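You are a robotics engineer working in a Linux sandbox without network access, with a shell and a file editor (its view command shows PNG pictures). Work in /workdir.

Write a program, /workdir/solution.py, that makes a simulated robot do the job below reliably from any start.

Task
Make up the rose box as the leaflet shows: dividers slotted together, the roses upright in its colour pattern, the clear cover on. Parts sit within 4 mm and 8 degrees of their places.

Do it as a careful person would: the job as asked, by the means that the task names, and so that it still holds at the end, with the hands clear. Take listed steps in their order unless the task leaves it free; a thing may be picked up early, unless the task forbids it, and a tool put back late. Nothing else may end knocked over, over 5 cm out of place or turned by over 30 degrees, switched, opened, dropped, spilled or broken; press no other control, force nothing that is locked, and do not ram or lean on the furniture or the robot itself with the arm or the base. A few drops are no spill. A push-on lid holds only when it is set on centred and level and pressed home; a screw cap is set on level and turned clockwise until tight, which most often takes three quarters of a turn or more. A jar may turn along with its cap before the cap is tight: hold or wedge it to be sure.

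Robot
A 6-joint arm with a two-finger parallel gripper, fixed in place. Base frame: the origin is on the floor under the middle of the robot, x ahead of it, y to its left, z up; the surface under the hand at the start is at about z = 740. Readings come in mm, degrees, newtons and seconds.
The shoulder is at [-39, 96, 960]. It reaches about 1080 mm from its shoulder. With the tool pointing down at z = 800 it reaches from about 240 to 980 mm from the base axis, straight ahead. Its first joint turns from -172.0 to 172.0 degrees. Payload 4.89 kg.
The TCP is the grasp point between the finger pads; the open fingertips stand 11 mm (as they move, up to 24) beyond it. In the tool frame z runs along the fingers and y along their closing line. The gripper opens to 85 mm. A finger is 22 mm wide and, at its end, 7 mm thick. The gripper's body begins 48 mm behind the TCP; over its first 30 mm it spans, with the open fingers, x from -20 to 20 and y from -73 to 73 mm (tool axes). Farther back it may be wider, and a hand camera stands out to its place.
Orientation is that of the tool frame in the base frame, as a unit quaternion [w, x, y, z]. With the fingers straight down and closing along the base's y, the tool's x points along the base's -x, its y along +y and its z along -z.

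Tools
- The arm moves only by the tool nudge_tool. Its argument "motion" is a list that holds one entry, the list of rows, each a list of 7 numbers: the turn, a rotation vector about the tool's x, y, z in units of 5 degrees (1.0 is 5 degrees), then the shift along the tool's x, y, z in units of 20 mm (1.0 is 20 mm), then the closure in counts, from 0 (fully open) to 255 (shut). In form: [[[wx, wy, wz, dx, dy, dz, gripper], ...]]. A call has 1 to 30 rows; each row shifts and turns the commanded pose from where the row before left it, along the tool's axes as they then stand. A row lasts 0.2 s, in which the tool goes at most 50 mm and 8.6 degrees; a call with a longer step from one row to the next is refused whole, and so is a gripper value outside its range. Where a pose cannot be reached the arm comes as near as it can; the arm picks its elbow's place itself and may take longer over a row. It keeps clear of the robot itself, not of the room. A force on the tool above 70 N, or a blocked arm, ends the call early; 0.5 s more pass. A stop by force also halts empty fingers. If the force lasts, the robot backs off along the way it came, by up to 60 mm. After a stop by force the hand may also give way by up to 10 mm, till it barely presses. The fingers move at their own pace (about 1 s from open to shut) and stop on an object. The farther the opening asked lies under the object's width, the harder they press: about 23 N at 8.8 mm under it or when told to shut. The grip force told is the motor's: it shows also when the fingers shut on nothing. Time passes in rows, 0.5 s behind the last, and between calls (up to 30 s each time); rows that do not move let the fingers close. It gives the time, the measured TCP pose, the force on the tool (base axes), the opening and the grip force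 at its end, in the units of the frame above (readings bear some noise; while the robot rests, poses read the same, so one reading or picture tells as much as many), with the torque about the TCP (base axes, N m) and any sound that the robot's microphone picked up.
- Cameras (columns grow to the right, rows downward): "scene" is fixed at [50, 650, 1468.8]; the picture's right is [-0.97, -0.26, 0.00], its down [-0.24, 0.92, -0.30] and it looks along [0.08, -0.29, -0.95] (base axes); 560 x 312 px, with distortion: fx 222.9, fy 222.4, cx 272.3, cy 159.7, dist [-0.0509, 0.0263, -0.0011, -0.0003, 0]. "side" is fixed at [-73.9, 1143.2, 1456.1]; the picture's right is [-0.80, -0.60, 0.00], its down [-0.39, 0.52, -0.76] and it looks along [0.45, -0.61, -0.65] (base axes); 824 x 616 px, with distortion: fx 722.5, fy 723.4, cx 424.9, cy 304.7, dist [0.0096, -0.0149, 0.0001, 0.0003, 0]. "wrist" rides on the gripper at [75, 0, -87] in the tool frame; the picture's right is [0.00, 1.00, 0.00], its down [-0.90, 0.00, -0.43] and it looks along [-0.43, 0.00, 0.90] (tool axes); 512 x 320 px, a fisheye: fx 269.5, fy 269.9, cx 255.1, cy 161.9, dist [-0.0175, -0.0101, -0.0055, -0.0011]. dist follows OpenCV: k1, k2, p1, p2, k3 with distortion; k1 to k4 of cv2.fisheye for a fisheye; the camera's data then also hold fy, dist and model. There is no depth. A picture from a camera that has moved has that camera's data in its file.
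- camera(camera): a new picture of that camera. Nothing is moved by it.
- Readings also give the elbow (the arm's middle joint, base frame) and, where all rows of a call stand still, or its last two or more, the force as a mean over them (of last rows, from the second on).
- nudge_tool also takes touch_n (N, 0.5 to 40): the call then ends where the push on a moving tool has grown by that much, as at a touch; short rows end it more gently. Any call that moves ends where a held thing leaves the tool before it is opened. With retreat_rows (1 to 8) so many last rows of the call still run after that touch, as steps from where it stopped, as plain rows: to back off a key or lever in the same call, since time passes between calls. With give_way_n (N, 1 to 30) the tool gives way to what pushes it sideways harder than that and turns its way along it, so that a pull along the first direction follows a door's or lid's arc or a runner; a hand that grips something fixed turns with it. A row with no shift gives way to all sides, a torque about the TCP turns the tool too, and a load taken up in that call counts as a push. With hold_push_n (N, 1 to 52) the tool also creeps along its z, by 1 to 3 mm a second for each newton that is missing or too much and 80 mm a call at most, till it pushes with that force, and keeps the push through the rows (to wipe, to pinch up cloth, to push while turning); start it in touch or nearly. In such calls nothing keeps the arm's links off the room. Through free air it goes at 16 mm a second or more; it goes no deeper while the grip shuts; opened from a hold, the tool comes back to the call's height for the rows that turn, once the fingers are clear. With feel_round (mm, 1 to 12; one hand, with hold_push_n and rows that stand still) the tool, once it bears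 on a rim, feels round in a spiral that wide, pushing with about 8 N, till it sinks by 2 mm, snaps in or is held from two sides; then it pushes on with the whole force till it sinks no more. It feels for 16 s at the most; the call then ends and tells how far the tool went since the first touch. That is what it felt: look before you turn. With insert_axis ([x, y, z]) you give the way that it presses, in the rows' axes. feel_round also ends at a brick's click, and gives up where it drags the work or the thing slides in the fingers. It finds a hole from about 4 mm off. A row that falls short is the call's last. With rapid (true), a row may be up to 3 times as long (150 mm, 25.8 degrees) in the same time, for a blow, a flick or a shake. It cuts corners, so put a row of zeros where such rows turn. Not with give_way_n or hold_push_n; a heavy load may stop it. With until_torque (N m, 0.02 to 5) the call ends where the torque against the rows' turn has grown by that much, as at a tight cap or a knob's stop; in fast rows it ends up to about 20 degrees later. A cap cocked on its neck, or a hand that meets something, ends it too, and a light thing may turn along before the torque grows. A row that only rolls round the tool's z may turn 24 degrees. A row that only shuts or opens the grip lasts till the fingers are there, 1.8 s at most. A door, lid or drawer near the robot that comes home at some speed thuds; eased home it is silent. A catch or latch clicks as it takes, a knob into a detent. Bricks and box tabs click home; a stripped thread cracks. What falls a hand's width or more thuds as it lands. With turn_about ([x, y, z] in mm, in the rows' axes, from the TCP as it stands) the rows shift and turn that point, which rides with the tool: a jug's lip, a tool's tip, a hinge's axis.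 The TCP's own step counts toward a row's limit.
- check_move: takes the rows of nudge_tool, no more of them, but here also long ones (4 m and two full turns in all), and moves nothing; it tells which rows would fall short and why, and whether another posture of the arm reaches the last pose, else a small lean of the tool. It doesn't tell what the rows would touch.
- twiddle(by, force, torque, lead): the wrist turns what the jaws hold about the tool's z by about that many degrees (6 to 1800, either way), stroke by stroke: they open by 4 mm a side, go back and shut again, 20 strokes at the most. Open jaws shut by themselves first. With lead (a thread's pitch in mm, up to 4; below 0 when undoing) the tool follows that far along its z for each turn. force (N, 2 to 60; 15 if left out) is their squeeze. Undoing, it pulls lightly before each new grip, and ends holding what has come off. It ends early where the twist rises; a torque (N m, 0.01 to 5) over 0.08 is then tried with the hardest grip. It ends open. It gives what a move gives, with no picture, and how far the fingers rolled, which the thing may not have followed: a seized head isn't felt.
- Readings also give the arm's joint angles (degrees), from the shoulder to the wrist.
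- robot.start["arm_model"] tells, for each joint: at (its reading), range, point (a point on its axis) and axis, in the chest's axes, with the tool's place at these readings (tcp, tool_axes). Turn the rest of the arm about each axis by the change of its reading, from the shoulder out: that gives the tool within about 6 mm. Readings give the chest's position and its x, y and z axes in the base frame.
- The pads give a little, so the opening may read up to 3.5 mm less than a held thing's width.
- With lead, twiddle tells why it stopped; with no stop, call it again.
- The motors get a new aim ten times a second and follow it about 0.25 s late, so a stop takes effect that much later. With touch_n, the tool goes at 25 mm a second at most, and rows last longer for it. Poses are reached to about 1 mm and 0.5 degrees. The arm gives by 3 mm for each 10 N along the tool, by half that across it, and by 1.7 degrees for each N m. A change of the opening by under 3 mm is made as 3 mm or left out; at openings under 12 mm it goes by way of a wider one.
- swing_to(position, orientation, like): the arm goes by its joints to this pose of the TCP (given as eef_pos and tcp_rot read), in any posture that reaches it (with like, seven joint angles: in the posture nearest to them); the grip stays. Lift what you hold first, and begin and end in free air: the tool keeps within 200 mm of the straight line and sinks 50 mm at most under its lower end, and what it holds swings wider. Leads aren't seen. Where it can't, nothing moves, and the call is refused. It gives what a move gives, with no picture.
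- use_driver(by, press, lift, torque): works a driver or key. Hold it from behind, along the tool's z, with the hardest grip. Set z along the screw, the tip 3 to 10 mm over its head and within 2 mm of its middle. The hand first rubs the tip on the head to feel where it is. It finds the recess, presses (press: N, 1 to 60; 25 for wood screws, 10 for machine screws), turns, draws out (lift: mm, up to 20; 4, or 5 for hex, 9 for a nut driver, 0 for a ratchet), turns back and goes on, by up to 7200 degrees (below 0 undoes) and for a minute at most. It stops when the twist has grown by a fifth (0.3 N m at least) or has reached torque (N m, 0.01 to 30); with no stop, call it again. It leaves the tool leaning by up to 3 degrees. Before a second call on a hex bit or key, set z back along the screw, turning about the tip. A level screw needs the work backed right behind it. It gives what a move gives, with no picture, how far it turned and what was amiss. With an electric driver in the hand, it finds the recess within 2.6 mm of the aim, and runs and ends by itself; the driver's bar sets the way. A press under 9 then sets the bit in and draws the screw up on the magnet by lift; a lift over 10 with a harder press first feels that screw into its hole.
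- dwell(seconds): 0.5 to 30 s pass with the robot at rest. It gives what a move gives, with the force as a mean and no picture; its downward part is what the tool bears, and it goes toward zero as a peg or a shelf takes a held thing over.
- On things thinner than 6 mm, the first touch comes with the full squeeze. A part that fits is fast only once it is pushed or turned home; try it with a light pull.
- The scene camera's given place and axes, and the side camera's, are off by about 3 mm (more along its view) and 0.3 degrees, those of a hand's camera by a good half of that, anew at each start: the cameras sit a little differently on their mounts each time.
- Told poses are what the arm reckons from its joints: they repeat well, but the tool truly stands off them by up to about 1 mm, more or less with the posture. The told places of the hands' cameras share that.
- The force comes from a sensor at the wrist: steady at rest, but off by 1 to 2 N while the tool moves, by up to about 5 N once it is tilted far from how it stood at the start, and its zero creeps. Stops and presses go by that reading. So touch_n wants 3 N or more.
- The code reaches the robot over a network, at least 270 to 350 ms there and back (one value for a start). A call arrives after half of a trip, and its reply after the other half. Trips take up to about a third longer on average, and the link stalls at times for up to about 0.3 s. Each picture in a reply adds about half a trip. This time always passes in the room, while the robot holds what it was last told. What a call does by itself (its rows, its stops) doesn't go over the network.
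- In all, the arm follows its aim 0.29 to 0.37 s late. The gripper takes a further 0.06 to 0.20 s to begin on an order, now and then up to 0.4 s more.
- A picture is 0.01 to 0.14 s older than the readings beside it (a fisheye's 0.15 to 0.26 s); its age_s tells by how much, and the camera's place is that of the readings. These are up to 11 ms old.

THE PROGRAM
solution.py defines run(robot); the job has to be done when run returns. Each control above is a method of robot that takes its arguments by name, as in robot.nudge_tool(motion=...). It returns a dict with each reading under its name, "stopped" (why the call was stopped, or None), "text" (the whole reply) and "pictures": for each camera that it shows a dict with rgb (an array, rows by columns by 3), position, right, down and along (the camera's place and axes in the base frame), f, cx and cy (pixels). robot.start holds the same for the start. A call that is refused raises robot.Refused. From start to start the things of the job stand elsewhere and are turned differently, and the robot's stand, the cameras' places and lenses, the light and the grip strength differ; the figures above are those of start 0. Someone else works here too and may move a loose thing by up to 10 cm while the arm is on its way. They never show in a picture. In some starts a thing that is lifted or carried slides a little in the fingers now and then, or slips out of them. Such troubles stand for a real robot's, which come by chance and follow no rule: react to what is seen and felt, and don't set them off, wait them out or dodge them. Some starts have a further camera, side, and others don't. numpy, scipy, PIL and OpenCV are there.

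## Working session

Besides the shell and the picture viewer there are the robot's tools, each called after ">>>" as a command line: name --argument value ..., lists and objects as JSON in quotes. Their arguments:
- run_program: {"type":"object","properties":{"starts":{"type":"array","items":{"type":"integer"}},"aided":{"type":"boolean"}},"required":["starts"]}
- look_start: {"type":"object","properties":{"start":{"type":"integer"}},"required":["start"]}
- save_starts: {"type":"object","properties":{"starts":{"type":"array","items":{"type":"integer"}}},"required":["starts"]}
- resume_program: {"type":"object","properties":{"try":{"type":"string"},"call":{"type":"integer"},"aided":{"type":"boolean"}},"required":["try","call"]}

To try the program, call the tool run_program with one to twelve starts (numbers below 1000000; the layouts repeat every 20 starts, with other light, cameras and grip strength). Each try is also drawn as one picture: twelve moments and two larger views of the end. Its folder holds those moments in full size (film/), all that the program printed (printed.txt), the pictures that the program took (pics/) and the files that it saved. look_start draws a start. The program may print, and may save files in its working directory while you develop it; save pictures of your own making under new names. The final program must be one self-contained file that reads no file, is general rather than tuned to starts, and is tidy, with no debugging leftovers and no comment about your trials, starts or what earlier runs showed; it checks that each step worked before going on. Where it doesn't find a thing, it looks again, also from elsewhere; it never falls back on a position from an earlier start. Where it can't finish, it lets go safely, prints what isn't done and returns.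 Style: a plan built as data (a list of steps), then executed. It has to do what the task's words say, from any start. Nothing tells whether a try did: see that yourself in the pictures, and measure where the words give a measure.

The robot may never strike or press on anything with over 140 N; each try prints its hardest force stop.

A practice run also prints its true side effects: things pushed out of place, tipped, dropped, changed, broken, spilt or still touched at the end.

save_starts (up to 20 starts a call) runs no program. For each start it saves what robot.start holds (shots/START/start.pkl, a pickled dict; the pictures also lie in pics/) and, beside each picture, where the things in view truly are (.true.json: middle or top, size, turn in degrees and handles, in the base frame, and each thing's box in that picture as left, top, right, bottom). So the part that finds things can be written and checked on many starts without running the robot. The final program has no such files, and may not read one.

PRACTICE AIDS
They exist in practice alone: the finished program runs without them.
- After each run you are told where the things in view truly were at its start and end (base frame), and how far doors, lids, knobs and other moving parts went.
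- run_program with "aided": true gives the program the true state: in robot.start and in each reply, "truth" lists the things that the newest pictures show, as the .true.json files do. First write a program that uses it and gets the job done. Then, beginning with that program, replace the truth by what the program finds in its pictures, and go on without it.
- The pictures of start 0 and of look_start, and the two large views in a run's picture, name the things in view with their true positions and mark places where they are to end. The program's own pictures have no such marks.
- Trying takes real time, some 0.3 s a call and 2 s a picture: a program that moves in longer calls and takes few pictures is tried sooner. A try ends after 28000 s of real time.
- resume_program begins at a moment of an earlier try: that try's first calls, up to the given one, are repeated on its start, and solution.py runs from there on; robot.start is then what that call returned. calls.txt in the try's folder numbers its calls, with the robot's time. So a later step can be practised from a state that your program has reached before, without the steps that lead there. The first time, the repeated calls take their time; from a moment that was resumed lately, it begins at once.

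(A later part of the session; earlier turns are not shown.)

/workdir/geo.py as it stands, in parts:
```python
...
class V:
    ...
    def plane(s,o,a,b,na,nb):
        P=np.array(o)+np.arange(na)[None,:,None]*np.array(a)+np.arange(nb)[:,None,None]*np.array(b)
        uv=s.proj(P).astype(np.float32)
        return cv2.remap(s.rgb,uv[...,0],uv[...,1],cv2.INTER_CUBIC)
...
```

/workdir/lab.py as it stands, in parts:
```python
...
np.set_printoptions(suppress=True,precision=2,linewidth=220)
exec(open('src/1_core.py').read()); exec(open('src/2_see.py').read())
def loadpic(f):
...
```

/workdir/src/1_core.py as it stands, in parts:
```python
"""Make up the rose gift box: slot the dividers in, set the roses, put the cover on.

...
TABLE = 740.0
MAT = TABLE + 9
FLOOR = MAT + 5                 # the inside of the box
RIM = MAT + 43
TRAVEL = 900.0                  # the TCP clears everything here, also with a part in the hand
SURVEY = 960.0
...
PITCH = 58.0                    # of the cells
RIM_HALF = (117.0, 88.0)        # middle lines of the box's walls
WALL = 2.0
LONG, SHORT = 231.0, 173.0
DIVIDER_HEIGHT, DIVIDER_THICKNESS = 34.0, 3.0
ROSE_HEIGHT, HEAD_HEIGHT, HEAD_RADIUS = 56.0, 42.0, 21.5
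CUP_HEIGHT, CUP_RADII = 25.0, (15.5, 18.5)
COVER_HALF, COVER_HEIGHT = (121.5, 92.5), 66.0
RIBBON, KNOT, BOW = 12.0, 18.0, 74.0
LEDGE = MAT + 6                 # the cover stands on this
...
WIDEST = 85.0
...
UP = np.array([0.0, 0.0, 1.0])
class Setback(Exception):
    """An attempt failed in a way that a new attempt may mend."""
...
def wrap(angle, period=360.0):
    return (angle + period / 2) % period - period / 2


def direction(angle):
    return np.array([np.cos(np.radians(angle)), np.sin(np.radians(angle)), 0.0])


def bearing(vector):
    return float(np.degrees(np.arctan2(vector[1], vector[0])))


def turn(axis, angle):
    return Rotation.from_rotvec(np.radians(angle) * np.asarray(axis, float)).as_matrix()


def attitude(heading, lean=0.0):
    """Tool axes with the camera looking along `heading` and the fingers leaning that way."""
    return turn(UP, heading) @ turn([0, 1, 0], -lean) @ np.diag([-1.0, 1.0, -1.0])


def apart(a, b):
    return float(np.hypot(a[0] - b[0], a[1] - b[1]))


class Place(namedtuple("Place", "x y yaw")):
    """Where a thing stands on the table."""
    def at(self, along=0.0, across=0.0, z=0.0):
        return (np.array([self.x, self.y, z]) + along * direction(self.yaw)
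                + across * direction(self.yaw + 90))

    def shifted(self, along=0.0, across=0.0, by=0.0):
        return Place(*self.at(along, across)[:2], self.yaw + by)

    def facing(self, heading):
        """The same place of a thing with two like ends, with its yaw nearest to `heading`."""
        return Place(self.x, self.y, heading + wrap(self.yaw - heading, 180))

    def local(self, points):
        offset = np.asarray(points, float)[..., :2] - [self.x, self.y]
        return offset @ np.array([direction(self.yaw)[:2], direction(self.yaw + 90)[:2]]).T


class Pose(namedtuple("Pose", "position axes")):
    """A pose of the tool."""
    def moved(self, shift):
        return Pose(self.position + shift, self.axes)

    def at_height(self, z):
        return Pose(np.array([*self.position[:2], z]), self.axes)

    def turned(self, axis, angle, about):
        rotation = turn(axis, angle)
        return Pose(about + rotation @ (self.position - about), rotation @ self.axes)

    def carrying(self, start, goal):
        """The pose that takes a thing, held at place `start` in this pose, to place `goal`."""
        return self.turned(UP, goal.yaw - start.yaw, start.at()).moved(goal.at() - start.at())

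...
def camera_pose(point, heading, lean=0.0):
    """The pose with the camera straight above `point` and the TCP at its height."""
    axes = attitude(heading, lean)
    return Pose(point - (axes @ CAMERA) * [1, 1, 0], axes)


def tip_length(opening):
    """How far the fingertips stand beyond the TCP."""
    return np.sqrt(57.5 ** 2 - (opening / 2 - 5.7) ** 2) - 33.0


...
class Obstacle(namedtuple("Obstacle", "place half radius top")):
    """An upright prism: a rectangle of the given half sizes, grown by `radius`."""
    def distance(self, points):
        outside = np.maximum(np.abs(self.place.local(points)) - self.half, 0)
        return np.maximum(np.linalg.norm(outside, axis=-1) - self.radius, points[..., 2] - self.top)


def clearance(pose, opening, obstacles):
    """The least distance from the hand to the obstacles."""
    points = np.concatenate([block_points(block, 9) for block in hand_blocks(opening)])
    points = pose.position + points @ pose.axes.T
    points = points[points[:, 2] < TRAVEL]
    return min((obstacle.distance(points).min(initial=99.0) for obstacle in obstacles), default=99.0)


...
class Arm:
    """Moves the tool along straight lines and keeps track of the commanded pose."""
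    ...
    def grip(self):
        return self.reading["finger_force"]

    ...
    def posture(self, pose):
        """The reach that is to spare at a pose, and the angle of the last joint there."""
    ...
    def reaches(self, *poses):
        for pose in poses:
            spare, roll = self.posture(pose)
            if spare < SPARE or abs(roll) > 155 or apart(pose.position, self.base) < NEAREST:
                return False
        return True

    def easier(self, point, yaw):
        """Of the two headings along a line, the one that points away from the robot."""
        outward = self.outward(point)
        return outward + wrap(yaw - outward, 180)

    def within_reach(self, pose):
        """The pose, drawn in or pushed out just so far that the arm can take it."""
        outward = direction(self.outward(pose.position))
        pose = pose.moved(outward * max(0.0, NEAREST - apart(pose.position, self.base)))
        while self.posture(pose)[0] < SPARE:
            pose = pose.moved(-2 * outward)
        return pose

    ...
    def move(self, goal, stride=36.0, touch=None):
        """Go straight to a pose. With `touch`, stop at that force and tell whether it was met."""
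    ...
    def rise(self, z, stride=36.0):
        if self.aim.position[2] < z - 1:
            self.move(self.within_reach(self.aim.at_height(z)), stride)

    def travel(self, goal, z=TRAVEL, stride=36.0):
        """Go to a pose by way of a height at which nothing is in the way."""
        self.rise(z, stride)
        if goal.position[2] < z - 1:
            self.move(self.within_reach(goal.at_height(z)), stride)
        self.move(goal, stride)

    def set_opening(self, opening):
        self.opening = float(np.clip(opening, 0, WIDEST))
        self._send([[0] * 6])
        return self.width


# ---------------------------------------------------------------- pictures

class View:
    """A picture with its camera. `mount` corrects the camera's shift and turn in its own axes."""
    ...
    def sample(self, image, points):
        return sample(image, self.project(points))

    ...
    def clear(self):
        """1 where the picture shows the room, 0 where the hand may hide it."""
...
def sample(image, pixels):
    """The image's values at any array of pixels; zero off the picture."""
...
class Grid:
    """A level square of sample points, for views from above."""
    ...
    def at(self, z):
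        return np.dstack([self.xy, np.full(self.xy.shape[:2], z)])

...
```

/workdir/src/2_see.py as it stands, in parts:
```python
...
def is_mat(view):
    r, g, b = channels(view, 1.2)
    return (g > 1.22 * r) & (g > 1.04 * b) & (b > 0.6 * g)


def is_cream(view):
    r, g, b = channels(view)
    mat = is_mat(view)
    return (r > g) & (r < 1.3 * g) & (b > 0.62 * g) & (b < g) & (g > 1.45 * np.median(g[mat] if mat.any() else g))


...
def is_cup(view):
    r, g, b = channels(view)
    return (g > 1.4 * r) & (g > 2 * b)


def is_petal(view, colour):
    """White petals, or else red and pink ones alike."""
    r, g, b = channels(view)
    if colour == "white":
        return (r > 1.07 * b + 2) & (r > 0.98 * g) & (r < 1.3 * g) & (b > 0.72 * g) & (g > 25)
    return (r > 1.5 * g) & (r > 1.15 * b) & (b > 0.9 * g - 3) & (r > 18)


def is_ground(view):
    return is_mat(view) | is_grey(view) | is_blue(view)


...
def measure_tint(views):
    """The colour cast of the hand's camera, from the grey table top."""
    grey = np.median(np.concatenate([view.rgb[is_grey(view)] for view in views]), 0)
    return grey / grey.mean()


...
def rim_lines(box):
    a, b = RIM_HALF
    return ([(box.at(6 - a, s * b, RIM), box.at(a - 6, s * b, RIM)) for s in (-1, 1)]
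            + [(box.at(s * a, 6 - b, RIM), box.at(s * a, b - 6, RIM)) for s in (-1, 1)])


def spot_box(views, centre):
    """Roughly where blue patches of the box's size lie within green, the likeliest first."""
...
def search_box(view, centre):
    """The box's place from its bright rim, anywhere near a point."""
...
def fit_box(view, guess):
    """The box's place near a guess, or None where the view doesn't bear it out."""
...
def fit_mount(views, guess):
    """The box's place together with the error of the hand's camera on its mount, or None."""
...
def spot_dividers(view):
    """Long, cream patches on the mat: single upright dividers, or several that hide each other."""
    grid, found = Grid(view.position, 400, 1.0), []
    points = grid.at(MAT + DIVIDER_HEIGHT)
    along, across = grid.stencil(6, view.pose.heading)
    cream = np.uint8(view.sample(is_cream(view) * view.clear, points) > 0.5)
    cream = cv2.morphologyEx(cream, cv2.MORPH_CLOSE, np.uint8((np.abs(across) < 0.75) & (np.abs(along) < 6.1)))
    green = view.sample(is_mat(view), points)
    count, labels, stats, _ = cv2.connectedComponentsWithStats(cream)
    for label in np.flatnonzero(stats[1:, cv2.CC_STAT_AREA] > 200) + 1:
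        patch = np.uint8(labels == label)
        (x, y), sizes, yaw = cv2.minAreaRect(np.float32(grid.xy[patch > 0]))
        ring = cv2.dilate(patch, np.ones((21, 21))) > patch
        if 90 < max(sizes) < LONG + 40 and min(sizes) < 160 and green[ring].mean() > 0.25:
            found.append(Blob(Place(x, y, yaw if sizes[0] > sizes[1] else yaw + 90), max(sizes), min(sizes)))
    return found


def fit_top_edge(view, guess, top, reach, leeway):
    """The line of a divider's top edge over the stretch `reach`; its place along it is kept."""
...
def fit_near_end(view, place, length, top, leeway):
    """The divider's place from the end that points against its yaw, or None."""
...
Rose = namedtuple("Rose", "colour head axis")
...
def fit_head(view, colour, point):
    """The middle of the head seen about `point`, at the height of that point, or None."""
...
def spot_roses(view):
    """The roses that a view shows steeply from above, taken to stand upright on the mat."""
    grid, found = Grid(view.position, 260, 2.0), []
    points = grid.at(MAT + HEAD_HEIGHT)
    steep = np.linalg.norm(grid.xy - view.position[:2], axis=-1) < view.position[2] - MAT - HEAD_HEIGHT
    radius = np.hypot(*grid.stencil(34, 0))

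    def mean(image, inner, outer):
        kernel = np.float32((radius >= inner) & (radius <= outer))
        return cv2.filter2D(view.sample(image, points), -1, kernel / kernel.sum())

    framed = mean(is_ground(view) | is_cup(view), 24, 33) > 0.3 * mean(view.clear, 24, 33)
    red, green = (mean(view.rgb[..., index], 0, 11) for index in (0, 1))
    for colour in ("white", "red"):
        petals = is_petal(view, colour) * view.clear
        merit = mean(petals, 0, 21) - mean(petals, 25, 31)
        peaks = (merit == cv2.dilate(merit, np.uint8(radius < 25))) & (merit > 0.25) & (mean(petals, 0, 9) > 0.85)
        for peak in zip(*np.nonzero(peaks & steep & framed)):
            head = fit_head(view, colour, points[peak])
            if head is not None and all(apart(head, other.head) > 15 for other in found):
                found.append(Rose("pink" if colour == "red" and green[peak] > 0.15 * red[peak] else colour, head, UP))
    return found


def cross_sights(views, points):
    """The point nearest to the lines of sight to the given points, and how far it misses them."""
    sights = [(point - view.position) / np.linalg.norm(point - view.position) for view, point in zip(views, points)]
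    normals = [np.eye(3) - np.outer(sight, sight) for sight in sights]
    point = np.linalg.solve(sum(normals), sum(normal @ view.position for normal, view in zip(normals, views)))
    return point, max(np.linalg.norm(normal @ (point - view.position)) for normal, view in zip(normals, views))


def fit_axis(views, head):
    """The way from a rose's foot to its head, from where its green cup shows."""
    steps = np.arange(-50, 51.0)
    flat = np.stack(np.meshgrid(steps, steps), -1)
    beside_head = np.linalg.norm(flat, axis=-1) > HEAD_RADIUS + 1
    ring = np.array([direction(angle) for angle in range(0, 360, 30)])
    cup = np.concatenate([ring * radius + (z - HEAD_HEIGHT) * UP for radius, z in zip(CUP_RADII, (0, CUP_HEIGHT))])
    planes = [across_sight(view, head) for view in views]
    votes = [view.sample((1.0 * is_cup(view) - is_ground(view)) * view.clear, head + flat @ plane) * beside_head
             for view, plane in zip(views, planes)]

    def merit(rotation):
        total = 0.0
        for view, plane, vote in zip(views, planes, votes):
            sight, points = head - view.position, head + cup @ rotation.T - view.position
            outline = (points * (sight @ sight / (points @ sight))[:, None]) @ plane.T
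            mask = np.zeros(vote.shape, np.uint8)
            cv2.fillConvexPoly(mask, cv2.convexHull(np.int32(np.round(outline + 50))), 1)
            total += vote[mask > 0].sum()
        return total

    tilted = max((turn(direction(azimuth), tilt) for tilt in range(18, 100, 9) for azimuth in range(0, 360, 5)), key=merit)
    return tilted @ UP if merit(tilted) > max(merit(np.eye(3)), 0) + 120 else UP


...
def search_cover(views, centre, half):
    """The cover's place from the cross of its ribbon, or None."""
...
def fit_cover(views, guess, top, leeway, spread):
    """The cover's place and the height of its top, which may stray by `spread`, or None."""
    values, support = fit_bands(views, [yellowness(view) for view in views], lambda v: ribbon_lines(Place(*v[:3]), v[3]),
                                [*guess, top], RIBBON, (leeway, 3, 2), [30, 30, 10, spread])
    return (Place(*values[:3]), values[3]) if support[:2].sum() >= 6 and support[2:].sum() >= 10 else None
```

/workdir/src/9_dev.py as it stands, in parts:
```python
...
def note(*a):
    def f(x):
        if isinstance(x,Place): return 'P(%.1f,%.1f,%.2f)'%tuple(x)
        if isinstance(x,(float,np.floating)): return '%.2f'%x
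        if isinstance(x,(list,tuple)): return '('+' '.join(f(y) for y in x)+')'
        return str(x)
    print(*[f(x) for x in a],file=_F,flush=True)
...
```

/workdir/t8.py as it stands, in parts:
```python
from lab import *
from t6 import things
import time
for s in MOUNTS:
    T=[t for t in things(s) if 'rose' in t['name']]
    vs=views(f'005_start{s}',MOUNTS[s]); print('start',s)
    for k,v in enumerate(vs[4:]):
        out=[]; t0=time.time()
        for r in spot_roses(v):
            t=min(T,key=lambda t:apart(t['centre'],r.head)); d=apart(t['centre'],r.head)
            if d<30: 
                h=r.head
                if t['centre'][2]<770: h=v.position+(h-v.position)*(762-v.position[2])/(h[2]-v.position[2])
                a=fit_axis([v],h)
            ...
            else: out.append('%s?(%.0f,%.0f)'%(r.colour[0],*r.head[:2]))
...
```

View /workdir/v/m.png

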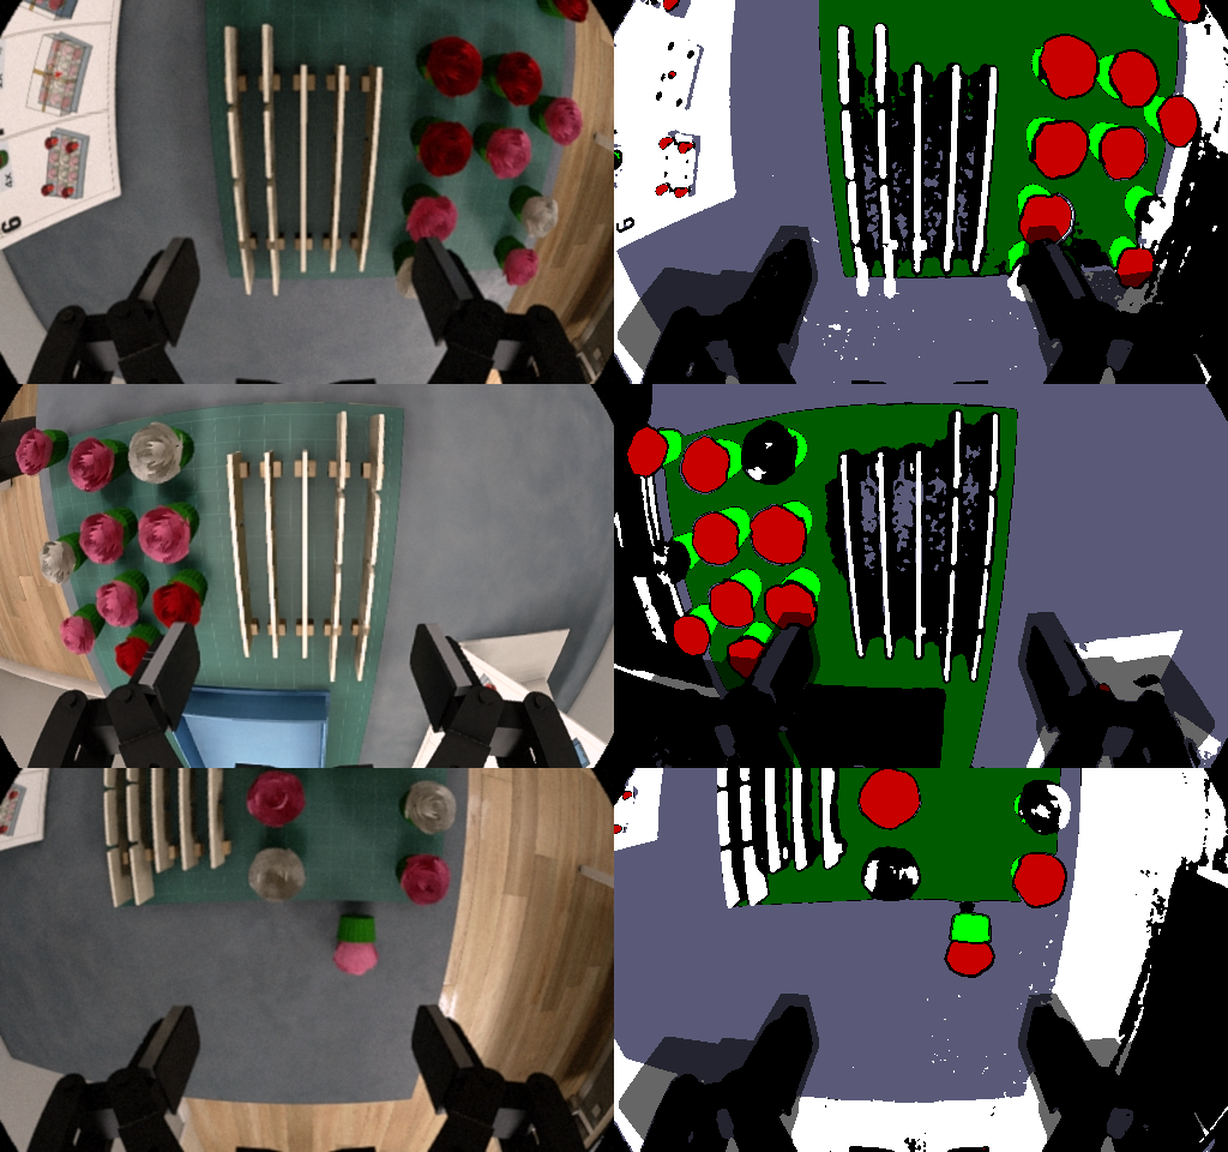

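```bash
cd /workdir && python3 - <<'EOF'
s=open('src/2_see.py').read()
s=s.replace("return (r > g) & (r < 1.3 * g) & (b > 0.62 * g) & (b < g) & (g > 1.45","return (r > 1.05 * b) & (r > g) & (r < 1.3 * g) & (b > 0.62 * g) & (g > 1.45")
s=s.replace("ring = cv2.dilate(patch, np.ones((21, 21))) > patch\n        if 90 < max(sizes) < LONG + 40 and min(sizes) < 160 and green[ring].mean() > 0.25:",
"ring = cv2.dilate(patch, np.ones((61, 61))) > patch\n        if 90 < max(sizes) < LONG + 40 and min(sizes) < 160 and green[ring].mean() > 0.08:")
s=s.replace("(r > 0.98 * g) & (r < 1.3 * g) & (b > 0.72 * g) & (g > 25)","(r > 0.98 * g) & (r < 1.25 * g + 3) & (b > 0.72 * g) & (g > 25)")
s=s.replace('''    framed = mean(is_ground(view) | is_cup(view), 24, 33) > 0.3 * mean(view.clear, 24, 33)
    red, green = (mean(view.rgb[..., index], 0, 11) for index in (0, 1))
''','''    ground, cup = mean(is_ground(view), 25, 33) / (mean(view.clear, 25, 33) + 0.01), mean(is_cup(view), 18, 33)
    framed = (ground > 0.7) | ((ground > 0.25) & (cup > 0.04))
    red, green, blue = (mean(view.rgb[..., index], 0, 11) for index in range(3))
    pale = green + blue > 0.22 * red
''').replace('''if colour == "red" and green[peak] > 0.15 * red[peak] else''','''if colour == "red" and pale[peak] else''')
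s=s.replace('''    tilted = max((turn(direction(azimuth), tilt) for tilt in range(18, 100, 9) for azimuth in range(0, 360, 5)), key=merit)
    return tilted @ UP if merit(tilted) > max(merit(np.eye(3)), 0) + 120 else UP
''','''    lying = head[2] < MAT + HEAD_RADIUS + 4
    tilts = [LYING_TILT] if lying else range(18, 100, 9)
    tilted = max((turn(direction(azimuth), tilt) for tilt in tilts for azimuth in range(0, 360, 5)), key=merit)
    return tilted @ UP if lying or merit(tilted) > max(merit(np.eye(3)), 0) + 150 else UP
''')
open('src/2_see.py','w').write(s)
s=open('src/1_core.py').read()
s=s.replace("CUP_HEIGHT, CUP_RADII = 25.0, (15.5, 18.5)","CUP_HEIGHT, CUP_RADII, LYING_TILT = 25.0, (15.5, 18.5), 81.0")
open('src/1_core.py','w').write(s)
EOF
python3 t8.py | cut -c1-150
cat > src/3_job.py <<'EOF'


# ---------------------------------------------------------------- the job

DIVIDER_BITE, DIVIDER_LEAD = 15.0, 80.0     # the grip's depth, and its distance from the near end
ROSE_OPEN, ROSE_GRIP = 52.0, 32.0           # paper roses bear only a light squeeze
Grip = namedtuple("Grip", "pose room")


def rose_obstacle(head):
    return Obstacle(Place(*head[:2], 0), (0, 0), HEAD_RADIUS + 1, head[2] + 17)


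def level_obstacle(z):
    return Obstacle(Place(0, 0, 0), (1e4, 1e4), 0, z)


def rose_pose(head, axes, bite):
    """The pose that has a rose's head between the pads, `bite` short of the fingertips."""
    return Pose(head - axes[:, 2] * (tip_length(ROSE_GRIP) - bite), axes)


class Job:
    """What is known of the work place, and the things that can be done there."""

    def __init__(self, robot):
        self.robot, self.arm = robot, Arm(robot)
        self.mount, self.tint = np.zeros(6), 1.0
        self.box = self.rack = self.cover = None
        self.views, self.roses = [], []
        self.filled = set()             # the cells that have their rose
        self.taken_from = None          # the pose in which the held part was picked up

    # ---- looking

    def look(self):
        picture = self.robot.camera(camera="wrist")["pictures"]["wrist"]
        return View(picture, self.mount, self.arm.pose, self.arm.width, self.tint)

    def look_from(self, pose, z=TRAVEL):
        if not self.taken_from:
            self.arm.opening = WIDEST
        self.arm.travel(self.arm.within_reach(pose), z)
        return self.look()

    def look_down_on(self, point, z):
        """A view from straight above a point, or from as near to that as the arm gets."""
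        outward = self.arm.outward(point)
        poses = [camera_pose(np.array([*point[:2], z]), outward + by) for by in (0, 60, 100, 140)]
        return self.look_from(next(filter(self.arm.reaches, poses), poses[-1]), z)

    def box_candidates(self):
        """Points at which the box may be, from ever further looks."""
        arm = self.arm
        if self.box:
            yield self.box.at()[:2]
        else:
            yield from spot_box([View(picture) for picture in self.robot.start["pictures"].values()], arm.base)[:3]
        ahead = arm.outward(arm.pose.position)
        for by in (0, 50, -50, 100, -100):
            heading = np.clip(ahead + by, -130, 130)
            view = self.look_from(Pose(arm.base * [1, 1, 0] + 380 * direction(heading) + (SURVEY + 50) * UP,
                                       attitude(heading, 20)), SURVEY)
            scene = View(self.robot.camera(camera="scene")["pictures"]["scene"])
            yield from spot_box([view, scene], arm.base)[:2]

    def search_for_box(self):
        for point in self.box_candidates():
            pose = camera_pose(np.array([*point, SURVEY]), self.arm.outward(point))
            view = self.look_from(pose.moved(-110 * direction(pose.heading)), SURVEY)
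            fit = fit_mount([view], search_box(view, point))
            if fit:
                return fit[0].facing(self.box.yaw if self.box else self.arm.easier(fit[0], fit[0].yaw + 90) + 90)
        raise Setback("the box isn't to be seen")

    def find_box(self):
        """Find the box, and use its rim to learn how the hand's camera sits on its mount."""
        box = self.search_for_box()
        views = [self.look_from(Pose(box.at(z=z), attitude(box.yaw - 90 + by)), z)
                 for by, z in ((-90, 900), (0, 900), (90, 900), (0, 850))]
        fit = fit_mount(views, box)
        if not fit:
            raise Setback("the box's rim doesn't show in all views")
        (self.box, self.mount), self.tint = fit, measure_tint(views)
        note("box", self.box, "mount", self.mount)

    def measure_box(self, viewpoint, z):
        """Measure the box anew from the pose `viewpoint()`, wherever it has got to; gives the view."""
        for _ in range(3):
            view = self.look_from(viewpoint(), z)
            box = fit_box(view, self.box)
            note("  box", box)
            if box and apart(box, self.box) < 4:
                self.box = box
                return view
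            self.box = self.search_for_box()
        raise Setback("the box doesn't show well enough")

    def in_box(self, point, margin=0.0):
        return bool(np.all(np.abs(self.box.local(point)) < np.add(RIM_HALF, margin)))

    def survey(self, wide=False):
        """Look over the work place along the box's long axis and note where the parts are."""
        spots = [(along, 80) for along in (-330, -150, 30, 210, 390)]
        if wide:
            spots += [(570, 80), *((along, -50) for along in (540, 380, 220, 60, -100, -260, -420)), (-510, 80),
                      *((along, 190) for along in (-330, -150, 30, 210, 390))]
        if self.box.local(self.arm.pose.position)[0] > 0:
            spots[:5] = spots[4::-1]
        self.views, self.roses = [], []
        for spot in spots:
            point = self.box.at(*spot, SURVEY)
            heading = self.arm.easier(point, self.box.yaw)
            self.views.append(self.look_from(Pose(point + 15 * direction(heading), attitude(heading)), SURVEY))
        seen = [(apart(rose.head, view.position), rose) for view in self.views for rose in spot_roses(view)]
        for _, rose in sorted(seen, key=lambda entry: entry[0]):
            if all(apart(rose.head, other.head) > 32 for other in self.roses):
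                self.roses.append(rose)
        blobs = [blob for view in self.views for blob in spot_dividers(view) if not self.in_box(blob.place, 20)]
        self.rack = max(blobs, key=lambda blob: blob.length).place if blobs else self.rack
        self.cover = search_cover(self.views, self.box, 650)
        note("survey", [(r.colour[0], r.head[:2].round()) for r in self.roses], self.rack, self.cover)

    def searching(self, find):
        """The result of `find()`, with a new and then a wider survey as long as it gives none."""
        for wide in (None, False, True):
            if wide is not None:
                self.survey(wide)
            found = find()
            if found:
                return found
        raise Setback("the part isn't to be seen")

    def obstacles(self, but=None):
        """All that stands on the table, but for the rose whose head is at `but`."""
        a, b = RIM_HALF
        things = [Obstacle(self.box, RIM_HALF, 0, FLOOR + DIVIDER_HEIGHT)]
        things += [Obstacle(self.box.shifted(side * a, 0), (0, b), WALL / 2, RIM) for side in (-1, 1)]
        things += [Obstacle(self.box.shifted(0, side * b), (a, 0), WALL / 2, RIM) for side in (-1, 1)]
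        heads = [rose.head for rose in self.roses] + [self.box.at(*cell, FLOOR + HEAD_HEIGHT) for cell in self.filled]
        things += [rose_obstacle(head) for head in heads if but is None or apart(head, but) > 28]
        if self.cover:
            things += [Obstacle(self.cover, COVER_HALF, 2, MAT + COVER_HEIGHT)]
        return things

    # ---- handling

    def take(self, pose, opening, grip, holds):
        """Go down to a pose from just above it, shut to `grip` and check with `holds()`."""
        arm = self.arm
        if arm.move(pose, 5, touch=4):
            raise Setback("the fingers met something on the way down")
        arm.set_opening(grip)
        if not holds():
            arm.set_opening(opening)
            raise Setback("the fingers hold nothing")
        self.taken_from = arm.aim

    def let_go(self, opening):
        self.arm.set_opening(opening)
        self.taken_from = None
        self.arm.move(self.arm.within_reach(self.arm.aim.moved(40 * UP)), 12)

    def recover(self):
        """Put back what the hand still holds and get it clear."""
        arm = self.arm
        if self.taken_from and arm.grip > 1:
            arm.travel(self.taken_from.moved(45 * UP), COVER_TRAVEL)
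            arm.move(self.taken_from, 3, touch=5)
            self.let_go(arm.width + 14)
        self.taken_from = None
        arm.rise(TRAVEL)

    # ---- the dividers

    def find_divider(self, length):
        """The place of a divider of this length in the rack, seen along its plane."""
        near, top = self.rack, MAT + DIVIDER_HEIGHT
        for aside in (0, 40, -80, 0, 0) if near else ():
            near = near.facing(self.arm.outward(near))
            view = self.look_from(camera_pose(near.at(-100, 0, TRAVEL + 10), near.yaw))
            blobs = [blob for blob in spot_dividers(view) if not self.in_box(blob.place, 20)]
            note("  blobs", blobs)
            fitting = [blob.place for blob in blobs if abs(blob.length - length) < 14 and blob.width < 22]
            if not fitting:
                near = max(blobs, key=lambda blob: blob.length).place.shifted(0, aside) if blobs else near.shifted(0, aside)
                continue
            near = min(fitting, key=lambda place: apart(place, near)).facing(view.pose.heading)
            if abs(near.local(view.position)[1]) < 30 and abs(wrap(near.yaw - view.pose.heading)) < 4:
                line = fit_top_edge(view, near, top, (8 - length / 2, length / 2 - 30), 5)
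                place = line and fit_near_end(view, line, length, top, 8)
                if place and abs(place.local(view.position)[1]) < 8:
                    self.rack = place
                    return place
                near = place or near
        return None

    def slot_divider(self, length, along, across):
        """Take a divider from the rack and slot it into the box."""
        arm = self.arm

        def slot():
            place = self.box.shifted(along, across, 0 if length == LONG else 90)
            return place.facing(arm.outward(place))

        def grasp_at(place, top, lean):
            axes = attitude(place.yaw, lean)
            tip = place.at(DIVIDER_LEAD - length / 2, 0, top - DIVIDER_BITE)
            return Pose(tip - axes[:, 2] * tip_length(DIVIDER_THICKNESS), axes)

        place = self.searching(lambda: self.find_divider(length))
        note("divider", place)
        top = MAT + DIVIDER_HEIGHT
        lean = next((lean for lean in (0, 8, 16, 24)
                     if arm.reaches(*(grasp_at(where, top + 60, lean) for where in (place, slot())))), 24)
        grasp = grasp_at(place, top, lean)
        arm.opening = 16
        arm.travel(grasp.moved(30 * UP), grasp.position[2] + 30)
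        arm.set_opening(16)
        self.take(grasp, 16, 0, lambda: 1.2 < arm.width < 5)
        grasp = arm.pose
        arm.move(arm.aim.moved(35 * UP), 10)

        def above_slot():
            return grasp.carrying(place, slot().shifted(-12)).moved(70 * UP)

        view = self.measure_box(above_slot, TRAVEL - 20)
        top += view.pose.position[2] - grasp.position[2]
        held = place_in_hand(place, grasp, view.pose)
        line = fit_top_edge(view, held, top, (4 - length / 2, DIVIDER_LEAD - 22 - length / 2), 3)
        measured = line and fit_near_end(view, line, length, top, 7)
        note("  held", held, measured)
        if not measured:
            raise Setback("the divider doesn't show in the hand")
        seat = view.pose.carrying(measured, slot()).moved((FLOOR + DIVIDER_HEIGHT - top) * UP)
        self.insert(seat, slot(), length)
        self.let_go(16)
        self.press_home(grasp_at(slot(), FLOOR + DIVIDER_HEIGHT + DIVIDER_BITE, 0))

    def insert(self, seat, slot, length):
        """Dip the near end into the box, slide it up to its wall, level the divider and lower it."""
        arm, corner = self.arm, slot.at(-length / 2, 0, FLOOR)

        def pose(gap, z, rise=0.0):
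            tilted = seat.turned(direction(slot.yaw - 90), np.degrees(rise / length), corner)
            return tilted.moved(gap * direction(slot.yaw) + (z - FLOOR) * UP)

        arm.move(pose(1.5, RIM + 4, 12), 20)
        hit = [arm.move(pose(1.5, RIM - 6, 12), 3, touch=4),
               arm.move(pose(-0.8, RIM - 6, 12), 1.2, touch=6),
               arm.move(pose(-0.5, RIM - 6), 3, touch=4),
               arm.move(pose(-0.2, FLOOR - 3), 3, touch=7)]
        note("  insert", hit, arm.pose.position - seat.position)

    def press_home(self, pose):
        """Press with the shut fingertips, which should meet the part at the given pose."""
        arm = self.arm
        arm.set_opening(0)
        arm.move(pose.moved(12 * UP), 15)
        arm.move(pose.moved(-5 * UP), 3, touch=8)
        height = arm.pose.position[2] - pose.position[2]
        note("  pressed", height)
        arm.move(arm.aim.moved(30 * UP), 15)
        return height

    # ---- the roses

    def rose_grip(self, head, lean, bite, obstacles):
        """The reachable pose at an upright rose that leaves the fingers the most room, or None."""
        arm = self.arm
        poses = [rose_pose(head, attitude(self.box.yaw + by, lean), bite) for by in range(0, 360, 15)]
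        grips = [Grip(pose, clearance(pose, ROSE_OPEN, obstacles))
                 for pose in poses if arm.reaches(pose, pose.moved(45 * UP))]
        return max(grips, default=None, key=lambda grip: min(grip.room, 8)
                   - abs(wrap(grip.pose.heading - arm.outward(head))) / 150)

    def measure_rose(self, guess):
        """Measure a rose from above and from aside; None if none of its colour is there."""
        for _ in range(3):
            above = self.look_down_on(guess.head, TRAVEL - 25)
            seen = spot_roses(above)
            self.roses = [rose for rose in self.roses if apart(rose.head, guess.head) > 30
                          and all(apart(rose.head, other.head) > 30 for other in seen)]
            self.roses += [rose for rose in seen if not self.in_filled_cell(rose.head)]
            like = [rose for rose in self.roses if rose.colour == guess.colour
                    and any(rose is other for other in seen) and apart(rose.head, guess.head) < 120]
            if not like:
                return None
            rose = min(like, key=lambda rose: apart(rose.head, guess.head))
            if apart(rose.head, guess.head) < 20:
                aside = self.look_from(above.pose.moved(-60 * direction(above.pose.heading)), TRAVEL - 25)
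                second = fit_head(aside, rose.colour, rose.head)
                if second is not None:
                    head, miss = cross_sights([above, aside], [rose.head, second])
                    note("  rose", rose.colour, rose.head, head, miss)
                    if miss < 2 and TABLE + 12 < head[2] < RIM + 50:
                        return Rose(rose.colour, head, fit_axis([above, aside], head))
            guess = rose
        return None

    def in_filled_cell(self, point):
        return any(apart(point, self.box.at(*cell)) < 20 for cell in self.filled)

    def find_rose(self, colour):
        """A loose rose of this colour; one that has fallen into the box goes first."""
        tried = []
        while True:
            guesses = [rose for rose in self.roses if rose.colour == colour and not self.in_filled_cell(rose.head)
                       and all(apart(rose.head, point) > 20 for point in tried)]
            if not guesses:
                return None
            guess = min(guesses, key=lambda rose: apart(rose.head, self.box))
            tried.append(guess.head)
            rose = self.measure_rose(guess)
            if rose:
                return rose

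    def take_rose(self, rose, pose):
        arm = self.arm
        arm.opening = ROSE_OPEN
        arm.travel(pose.moved(38 * UP), TRAVEL - 25)
        self.take(pose, ROSE_OPEN, ROSE_GRIP, lambda: arm.grip > 0.8)
        self.roses = [other for other in self.roses if apart(other.head, rose.head) > 28]
        arm.move(arm.within_reach(arm.aim.moved(45 * UP)), 15)

    def put_rose(self, pose):
        arm = self.arm
        arm.travel(pose.moved(60 * UP), TRAVEL - 20)
        arm.move(pose.moved(8 * UP), 10)
        hit = arm.move(pose.moved(-0.5 * UP), 3, touch=3)
        note("  put", hit, arm.pose.position - pose.position, arm.width, arm.grip)
        self.let_go(ROSE_OPEN - 2)

    def free_spot(self):
        """A bare point of the mat, well away from everything, at which the arm moves freely."""
        grid = Grid(self.box, 600, 5.0)
        points = grid.at(MAT)
        bare = np.max([view.sample(is_mat(view) * view.clear, points) for view in self.views], 0) > 0.5
        room = cv2.distanceTransform(cv2.morphologyEx(np.uint8(bare), cv2.MORPH_CLOSE, np.ones((3, 3))), cv2.DIST_L2, 3) * grid.cell
        apart_from = np.min([obstacle.distance(points) for obstacle in self.obstacles()], 0)
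        radius = np.linalg.norm(grid.xy - self.arm.base[:2], axis=-1)
        merit = np.minimum(np.minimum(room * 2, apart_from), 90) - 0.3 * np.maximum(np.abs(radius - 620) - 100, 0)
        spot = points.reshape(-1, 3)[np.where(room > 30, merit, -1e3).argmax()]
        note("  spot", spot, merit.max())
        return spot

    def stand_up(self, rose):
        """Stand a fallen rose on a free spot; one that is hard to get at is first laid down there."""
        arm, azimuth = self.arm, bearing(rose.axis)
        spot, tilt = self.free_spot(), np.degrees(np.arccos(rose.axis[2]))
        others = self.obstacles(rose.head)
        ground = [level_obstacle(max(rose.head[2] - HEAD_HEIGHT, TABLE if rose.head[2] < MAT + 17 else MAT))]

        def usable(pose, obstacles):
            return (arm.reaches(pose, pose.moved(45 * UP)) and pose.axes[2, 2] < -0.6
                    and clearance(pose, ROSE_OPEN, obstacles) > 2)

        grasps = [rose_pose(rose.head, attitude(azimuth + by + flip, lean), 9)
                  for by in (0, 15, -15, 30, -30, 50, -50) for flip in (180, 0) for lean in range(-45, 46, 5)]
        grasps = [pose for pose in grasps if usable(pose, others + ground)]
        note("  stand up", azimuth, tilt, len(grasps))
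        for end_tilt, height in ((0, HEAD_HEIGHT), (LYING_TILT, HEAD_RADIUS + 1)):
            head = spot + height * UP
            spins = range(0, 360, 20) if end_tilt == 0 else [arm.outward(spot) + 180 + by - azimuth for by in (0, 30, -30)]
            ways = [(grasp, grasp.turned(direction(azimuth - 90), tilt - end_tilt, rose.head)
                     .turned(UP, spin, rose.head).moved(head - rose.head)) for grasp in grasps for spin in spins]
            ways.sort(key=lambda way: max(way[0].axes[2, 2], way[1].axes[2, 2]) + abs(way[1].axes[2, 1])
                      + abs(arm.posture(way[1])[1]) / 2000)
            for grasp, goal in ways:
                if usable(goal, others + [level_obstacle(MAT)]):
                    self.take_rose(rose, grasp)
                    arm.rise(TRAVEL)
                    self.put_rose(goal)
                    self.roses.append(Rose(rose.colour, spot + HEAD_HEIGHT * UP, UP))
                    return self.measure_rose(self.roses[-1])
        raise Setback("the fallen rose can't be got at")

    def rose_in_cell(self, colour, cell):
        """The rose of this colour that stands in a cell, or None."""
        def viewpoint():
            point = self.box.at(*cell, TRAVEL + 20)
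            heading = self.box.yaw - 90 + (180 if False else 0)
            return camera_pose(self.box.at(cell[0] * 0.6, 70, TRAVEL + 20), heading)

        view = self.measure_box(viewpoint, TRAVEL - 20)
        head = fit_head(view, colour, self.box.at(*cell, FLOOR + HEAD_HEIGHT))
        note("  in cell", cell, None if head is None else self.box.local(head) - cell)
        return None if head is None else Rose(colour, head, UP)

    def set_rose(self, colour, along, across):
        """Stand a rose of this colour in the middle of a cell."""
        cell = (along, across)
        rose = self.searching(lambda: self.find_rose(colour))
        for _ in range(4):
            if rose and rose.axis[2] < 0.95:
                rose = self.stand_up(rose)
        if not rose or rose.axis[2] < 0.95:
            raise Setback("the rose doesn't stand")
        for _ in range(3):
            self.move_rose(rose, cell)
            rose = self.rose_in_cell(colour, cell)
            if not rose:
                break
            if apart(rose.head, self.box.at(*cell)) < 2.5:
                self.filled.add(cell)
                return
        raise Setback("the rose isn't in its place")

    def move_rose(self, rose, cell):
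        def target():
            return self.box.at(*cell, FLOOR + HEAD_HEIGHT)

        for lean, bite in [(lean, bite) for lean in (0, 8, 16, 24, 32) for bite in (6.5, 2.5, 0)]:
            grips = [self.rose_grip(head, lean, bite, self.obstacles(rose.head)) for head in (rose.head, target())]
            if all(grips) and min(grip.room for grip in grips) > 1.2:
                break
        else:
            raise Setback("there is no way to grip the rose")
        note("  grip", lean, bite, [(g.pose.heading, g.room) for g in grips])
        self.take_rose(rose, grips[0].pose)
        self.measure_box(lambda: camera_pose(self.box.at(cell[0] * 0.6, 80, TRAVEL), self.box.yaw - 90), TRAVEL - 20)
        self.put_rose((self.rose_grip(target(), lean, bite, self.obstacles(target())) or grips[1]).pose)

    # ---- the cover

    def find_cover(self):
        """The cover's place and the height of its top, seen from two sides."""
        guess = self.cover
        if not guess:
            return None
        outward = self.arm.outward(guess)
        views = [self.look_from(camera_pose(guess.at(z=SURVEY - 20) - 70 * direction(outward + by), outward + by), SURVEY - 20)
                 for by in (90, -90)]
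        self.cover = search_cover(views, guess, 270)
        fit = self.cover and fit_cover(views, self.cover, MAT + COVER_HEIGHT, 8, 6)
        note("cover", self.cover, fit)
        return fit if fit and apart(fit[0], guess) < 40 else None

    def cover_grasp(self, cover, top, across=False, lean=0, back=0.0, skew=0.0):
        """A pose at the bow, which is gripped across its width or else over its length."""
        heading = self.arm.easier(cover, cover.yaw + (90 if across else 0))
        point = cover.at() - back * direction(heading)
        axes = attitude(heading - skew * np.sign(wrap(heading - self.arm.outward(cover))), lean)
        tip = tip_length(BOW if across else KNOT)
        position = point - axes[:, 2] * (tip - 8)
        position[2] = top + 3.5 + tip * np.cos(np.radians(lean)) + 11 * np.sin(np.radians(lean))
        return Pose(position, axes)

    def take_cover(self, pose, across):
        arm, width = self.arm, BOW if across else KNOT
        arm.opening = opening = min(width + 30, WIDEST)
        arm.travel(pose.moved(30 * UP), TRAVEL)
        self.take(pose, opening, 0, lambda: abs(arm.width - width) < 8)

    def put_cover_on(self):
        """Take the cover by its bow and lower it over the box."""
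        arm = self.arm
        for _ in range(3):
            cover, top = self.searching(self.find_cover)
            ways = [(across, lean) for lean in range(0, 46, 5) for across in (False, True)]
            ways.sort(key=lambda way: way[1] + 25 * way[0])
            way = next((way for way in ways if arm.reaches(self.cover_grasp(cover, top + 30, *way),
                                                           self.cover_grasp(self.box, top + 60, *way))), None)
            if way:
                break
            self.draw_cover_near(cover, top)
        else:
            raise Setback("the cover is out of reach")
        note("  way", way)
        self.take_cover(self.cover_grasp(cover, top, *way), way[0])
        grasp = arm.pose
        lift = COVER_TRAVEL - 842
        arm.move(arm.within_reach(arm.aim.moved(25 * UP)), 8)

        def above_box():
            pose = self.cover_grasp(self.box, top + lift, *way)
            return pose.moved(-(60 - way[1] * 3) * direction(pose.heading))

        view = self.measure_box(above_box, grasp.position[2] + lift)
        held = place_in_hand(cover, grasp, view.pose)
        top += view.pose.position[2] - grasp.position[2]
        fit = fit_cover([view], held, top, 6, 0.5)
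        note("  held", held, top, fit)
        if not fit:
            raise Setback("the cover doesn't show in the hand")
        seat = view.pose.carrying(fit[0], self.box.facing(fit[0].yaw)).moved((LEDGE + COVER_HEIGHT - top) * UP)
        arm.move(seat.at_height(view.pose.position[2]), 15)
        arm.move(seat.moved((RIM - LEDGE + 8) * UP), 10)
        hit = arm.move(seat.moved(-6 * UP), 3, touch=10)
        note("  lowered", hit, arm.pose.position - seat.position)
        self.let_go(min(arm.width + 25, WIDEST))
        self.cover = self.box
        note("  on box", self.find_cover(), self.box)

    def draw_cover_near(self, cover, top):
        """Take the near end of the bow of a far cover and set the cover down a little nearer."""
        arm = self.arm
        ways = [(across, lean, 0 if across else 24, skew)
                for skew in (0, 8, 16, 24) for lean in (35, 45) for across in (False, True)]
        way = next((way for way in ways if arm.reaches(self.cover_grasp(cover, top + 15, *way))), None)
        note("  draw near", way)
        if not way:
            raise Setback("the cover is out of reach")
        self.take_cover(self.cover_grasp(cover, top, *way), way[0])
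        outward = arm.outward(cover)
        spin = np.clip(wrap(outward - arm.aim.heading), -25, 25)
        rim = np.array([point for line in rim_lines(self.box) for point in np.linspace(*line, 12)]) * [1, 1, 0]
        goals = [Place(*(cover.at() - 70 * direction(outward + by))[:2], cover.yaw + part * spin)
                 for by in (0, 20, -20, 40, -40) for part in (1, 0)]
        goal = max(goals, key=lambda place: min(Obstacle(place, COVER_HALF, 0, 0).distance(rim).min(), 30))
        start = arm.aim
        arm.move(start.carrying(cover, goal).moved(2 * UP), 6, touch=20)
        self.let_go(min(arm.width + 25, WIDEST))
        self.cover = goal

    def withdraw(self):
        self.recover()
        self.arm.rise(SURVEY)


COVER_TRAVEL = 925.0


def place_in_hand(place, grasp, pose):
    """Where a part is that was picked up at `place` in the pose `grasp`."""
    spin = wrap(pose.heading - grasp.heading)
    point = pose.position + turn(UP, spin) @ (place.at() - grasp.position)
    return Place(point[0], point[1], place.yaw + spin)


# ---------------------------------------------------------------- the plan

Step = namedtuple("Step", "name action arguments")
HALF = PITCH / 2
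PATTERN = {
    "white": [(-HALF, 0), (HALF, 0)],
    "pink": [(-HALF, -PITCH), (HALF, -PITCH), (-3 * HALF, 0), (3 * HALF, 0), (-HALF, PITCH), (HALF, PITCH)],
    "red": [(along, across) for across in (-PITCH, PITCH) for along in (-3 * HALF, 3 * HALF)],
}
PLAN = [
    Step("find the box", Job.find_box, ()),
    Step("find the parts", Job.survey, ()),
    *(Step("slot in a long divider", Job.slot_divider, (LONG, 0, across)) for across in (-HALF, HALF)),
    *(Step("slot in a short divider", Job.slot_divider, (SHORT, along, 0)) for along in (0, -PITCH, PITCH)),
    *(Step(f"set a {colour} rose", Job.set_rose, (colour, *cell)) for colour, cells in PATTERN.items() for cell in cells),
    Step("put the cover on", Job.put_cover_on, ()),
]
ATTEMPTS = 4


def carry_out(job, step):
    for _ in range(ATTEMPTS):
        try:
            note("STEP", step.name, step.arguments)
            step.action(job, *step.arguments)
            return True
        except Setback as setback:
            note("SETBACK", setback)
            print(f"{step.name}: {setback}"[:120])
            job.recover()
    return False


def run(robot):
    job = Job(robot)
    for index, step in enumerate(PLAN):
        if not carry_out(job, step):
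            print("Not done:", "; ".join(step.name for step in PLAN[index:])[:100])
            break
    job.withdraw()
EOF
cat > build.sh <<'EOF'
cat src/1_core.py src/2_see.py src/3_job.py src/9_dev.py > solution.py && python3 -m py_compile solution.py
EOF
sh build.sh; python3 -m pyflakes solution.py 2>&1 | head
```

```text
start 0
  0    D [(221, 86)]
  1    D []
  2 p 2.0   D []
  3 p 0.8 | r 1.4 | r 1.1   D [(182, 19), (177, 18), (128, 81)]
  4 w 2.0 | w 0.6 | r?(325,617) | r 0.4 | p 0.7 | p 0.9 | r 0.5 | p 0.3   D [(167, 14), (174, 17), (173, 17), (116, 11)]
  5 w 0.6 | w 0.1 | p 0.4 | p 0.9 | p 6.1 tilt 81 az 90   D [(94, 11)]
  6 w?(662,705) | r 1.1 | r?(325,615) | p 1.5 | r 1.1 | p 1.5   D [(234, 13), (233, 12), (172, 7), (172, 8), (173, 11), (129, 50)]
  cover [385.   48.4  15. ] 0.6683580875396729 [(array([384.75,  49.77,  15.71]), np.float64(815.0))]
start 6
  0    D []
  1    D []
  2 r 0.1   D []
  3 r 2.8 | r 0.3   D []
  4 w 0.6 | r 1.6 | r?(623,-284) | p 0.9 | p 0.2   D [(160, 5), (117, 4), (125, 4), (119, 4)]
  5 w 3.0 | r 2.3 | p 0.7 | p 1.1 | p 0.5 | p 0.1 | p 0.4   D [(172, 5), (171, 5)]
  6 w 0.3 | p 1.3 | r 2.3 | p 0.7 | p 0.4 | p 1.5   D [(230, 5), (230, 5), (172, 4), (173, 6), (172, 8)]
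  cover [ 702.5 -823.5   81. ] 0.6785569190979004 [(array([ 700.7 , -823.72,   80.57]), np.float64(815.4))]
start 9
  0    D [(220, 86)]
  1    D []
  2    D []
  3 r 1.2 | r 2.6   D [(180, 15), (176, 14)]
  4 w?(698,669) | w 1.5 | w 1.1 | r 0.6 | p 1.3 | r 1.1 | p 0.8 | p 0.5   D [(163, 17), (173, 17), (116, 11), (173, 15)]
  5 w 0.5 | w 0.6 | p 0.4 | p 0.1 | p 0.5 | p 0.7   D [(135, 21), (128, 16), (124, 19)]
  6 w?(710,674) | r 0.8 | r 0.4 | p 0.6 | p 1.7   D [(233, 8), (232, 11), (173, 7), (172, 6), (171, 8)]
  cover [476.5  92.3   6. ] 0.6757478713989258 [(array([476.7 ,  92.1 ,   7.04]), np.float64(815.0))]
start 15
  0    D []
  1    D []
  2    D []
  3 p 0.3 | r?(500,522)   D []
  4 p 0.4 | r 1.2 | r 0.4 | r 0.5   D [(118, 14), (122, 5), (127, 8), (161, 11), (168, 10)]
  5 w 0.9 | w 0.6 | p 1.0 | r 2.2 | p 0.4 | p 0.8 | p 1.0 | r 1.3   D [(180, 15), (179, 10), (92, 10), (143, 20)]
  6 w 0.5 | p 0.7 | p 1.8 | p 0.4 | r 1.2   D [(173, 5), (173, 6), (174, 9), (230, 8), (230, 7)]
  cover [898.3 634.8 129. ] 0.6611387729644775 [(array([896.1 , 634.37, 130.25]), np.float64(817.5))]
start 16
  0    D [(94, 19)]
  1    D []
  2 p 1.0 | r?(673,323)   D []
  3 r?(673,323)   D [(99, 44)]
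  4 w 2.2 | r 0.8 | r 0.5 | r 0.5   D [(122, 14), (124, 8), (129, 11), (164, 20), (171, 15)]
  5 w 1.1 | w 0.6 | p 1.0 | p 0.7 | p 0.9 | p 1.2 | r 2.4   D [(180, 18), (180, 15), (93, 19), (146, 22)]
  6 w 1.1 | p 1.8 | p 2.4 | p 0.7   D [(173, 7), (174, 8), (174, 11), (232, 12), (232, 10)]
  cover [945.4 484.6  33. ] 0.666144847869873 [(array([943.83, 485.37,  33.55]), np.float64(816.5))]
python3.13: No module named pyflakes
```

```bash
cd /workdir && python3 - <<'EOF'
s=open('src/2_see.py').read()
s=s.replace('''    ground, cup = mean(is_ground(view), 25, 33) / (mean(view.clear, 25, 33) + 0.01), mean(is_cup(view), 18, 33)
    framed = (ground > 0.7) | ((ground > 0.25) & (cup > 0.04))
''','''    framed = mean(is_ground(view) | is_cup(view), 24, 33) > 0.25 * mean(view.clear, 24, 33)
''')
open('src/2_see.py','w').write(s)
s=open('src/3_job.py').read()
s=s.replace("for view in self.views for rose in spot_roses(view)]","for view in self.views for rose in spot_roses(view)\n                if self.on_bench(rose.head)]")
s=s.replace('''        blobs = [blob for view in self.views for blob in spot_dividers(view) if not self.in_box(blob.place, 20)]
        self.rack = max(blobs, key=lambda blob: blob.length).place if blobs else self.rack
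        self.cover = search_cover(self.views, self.box, 650)
''','''        self.cover = search_cover(self.views, self.box, 650)
        blobs = [blob for view in self.views for blob in self.loose_dividers(view)]
        self.rack = max(blobs, key=lambda blob: blob.length - 2 * blob.width).place if blobs else self.rack
''')
s=s.replace('''    def survey(self, wide=False):''','''    def on_bench(self, point):
        """Whether a point lies before the leaflet, which stands behind the box."""
        return self.bench.local(point)[1] > -175

    def loose_dividers(self, view):
        return [blob for blob in spot_dividers(view) if self.on_bench(blob.place) and not self.in_box(blob.place, 20)
                and not (self.cover and apart(blob.place, self.cover) < 130)]

    def survey(self, wide=False):''')
s=s.replace("blobs = [blob for blob in spot_dividers(view) if not self.in_box(blob.place, 20)]\n            note","blobs = self.loose_dividers(view)\n            note")
s=s.replace("self.box = self.rack = self.cover = None","self.bench = self.box = self.rack = self.cover = None")
s=s.replace('''        note("box", self.box, "mount", self.mount)''','''        self.bench = self.box
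        note("box", self.box, "mount", self.mount)''')
s=s.replace("point = self.box.at(*spot, SURVEY)\n            heading = self.arm.easier(point, self.box.yaw)","point = self.bench.at(*spot, SURVEY)\n            heading = self.arm.easier(point, self.bench.yaw)")
s=s.replace("if self.box.local(self.arm.pose.position)[0] > 0:","if self.bench.local(self.arm.pose.position)[0] > 0:")
s=s.replace("self.roses += [rose for rose in seen if not self.in_filled_cell(rose.head)]","self.roses += [rose for rose in seen if self.on_bench(rose.head) and not self.in_filled_cell(rose.head)]")
s=s.replace('''            point = self.box.at(*cell, TRAVEL + 20)
            heading = self.box.yaw - 90 + (180 if False else 0)
            return camera_pose(self.box.at(cell[0] * 0.6, 70, TRAVEL + 20), heading)''','''            return camera_pose(self.box.at(cell[0] * 0.6, 70, TRAVEL + 20), self.box.yaw - 90)''')
open('src/3_job.py','w').write(s)
EOF
sh build.sh
```

```text
(no output)
```

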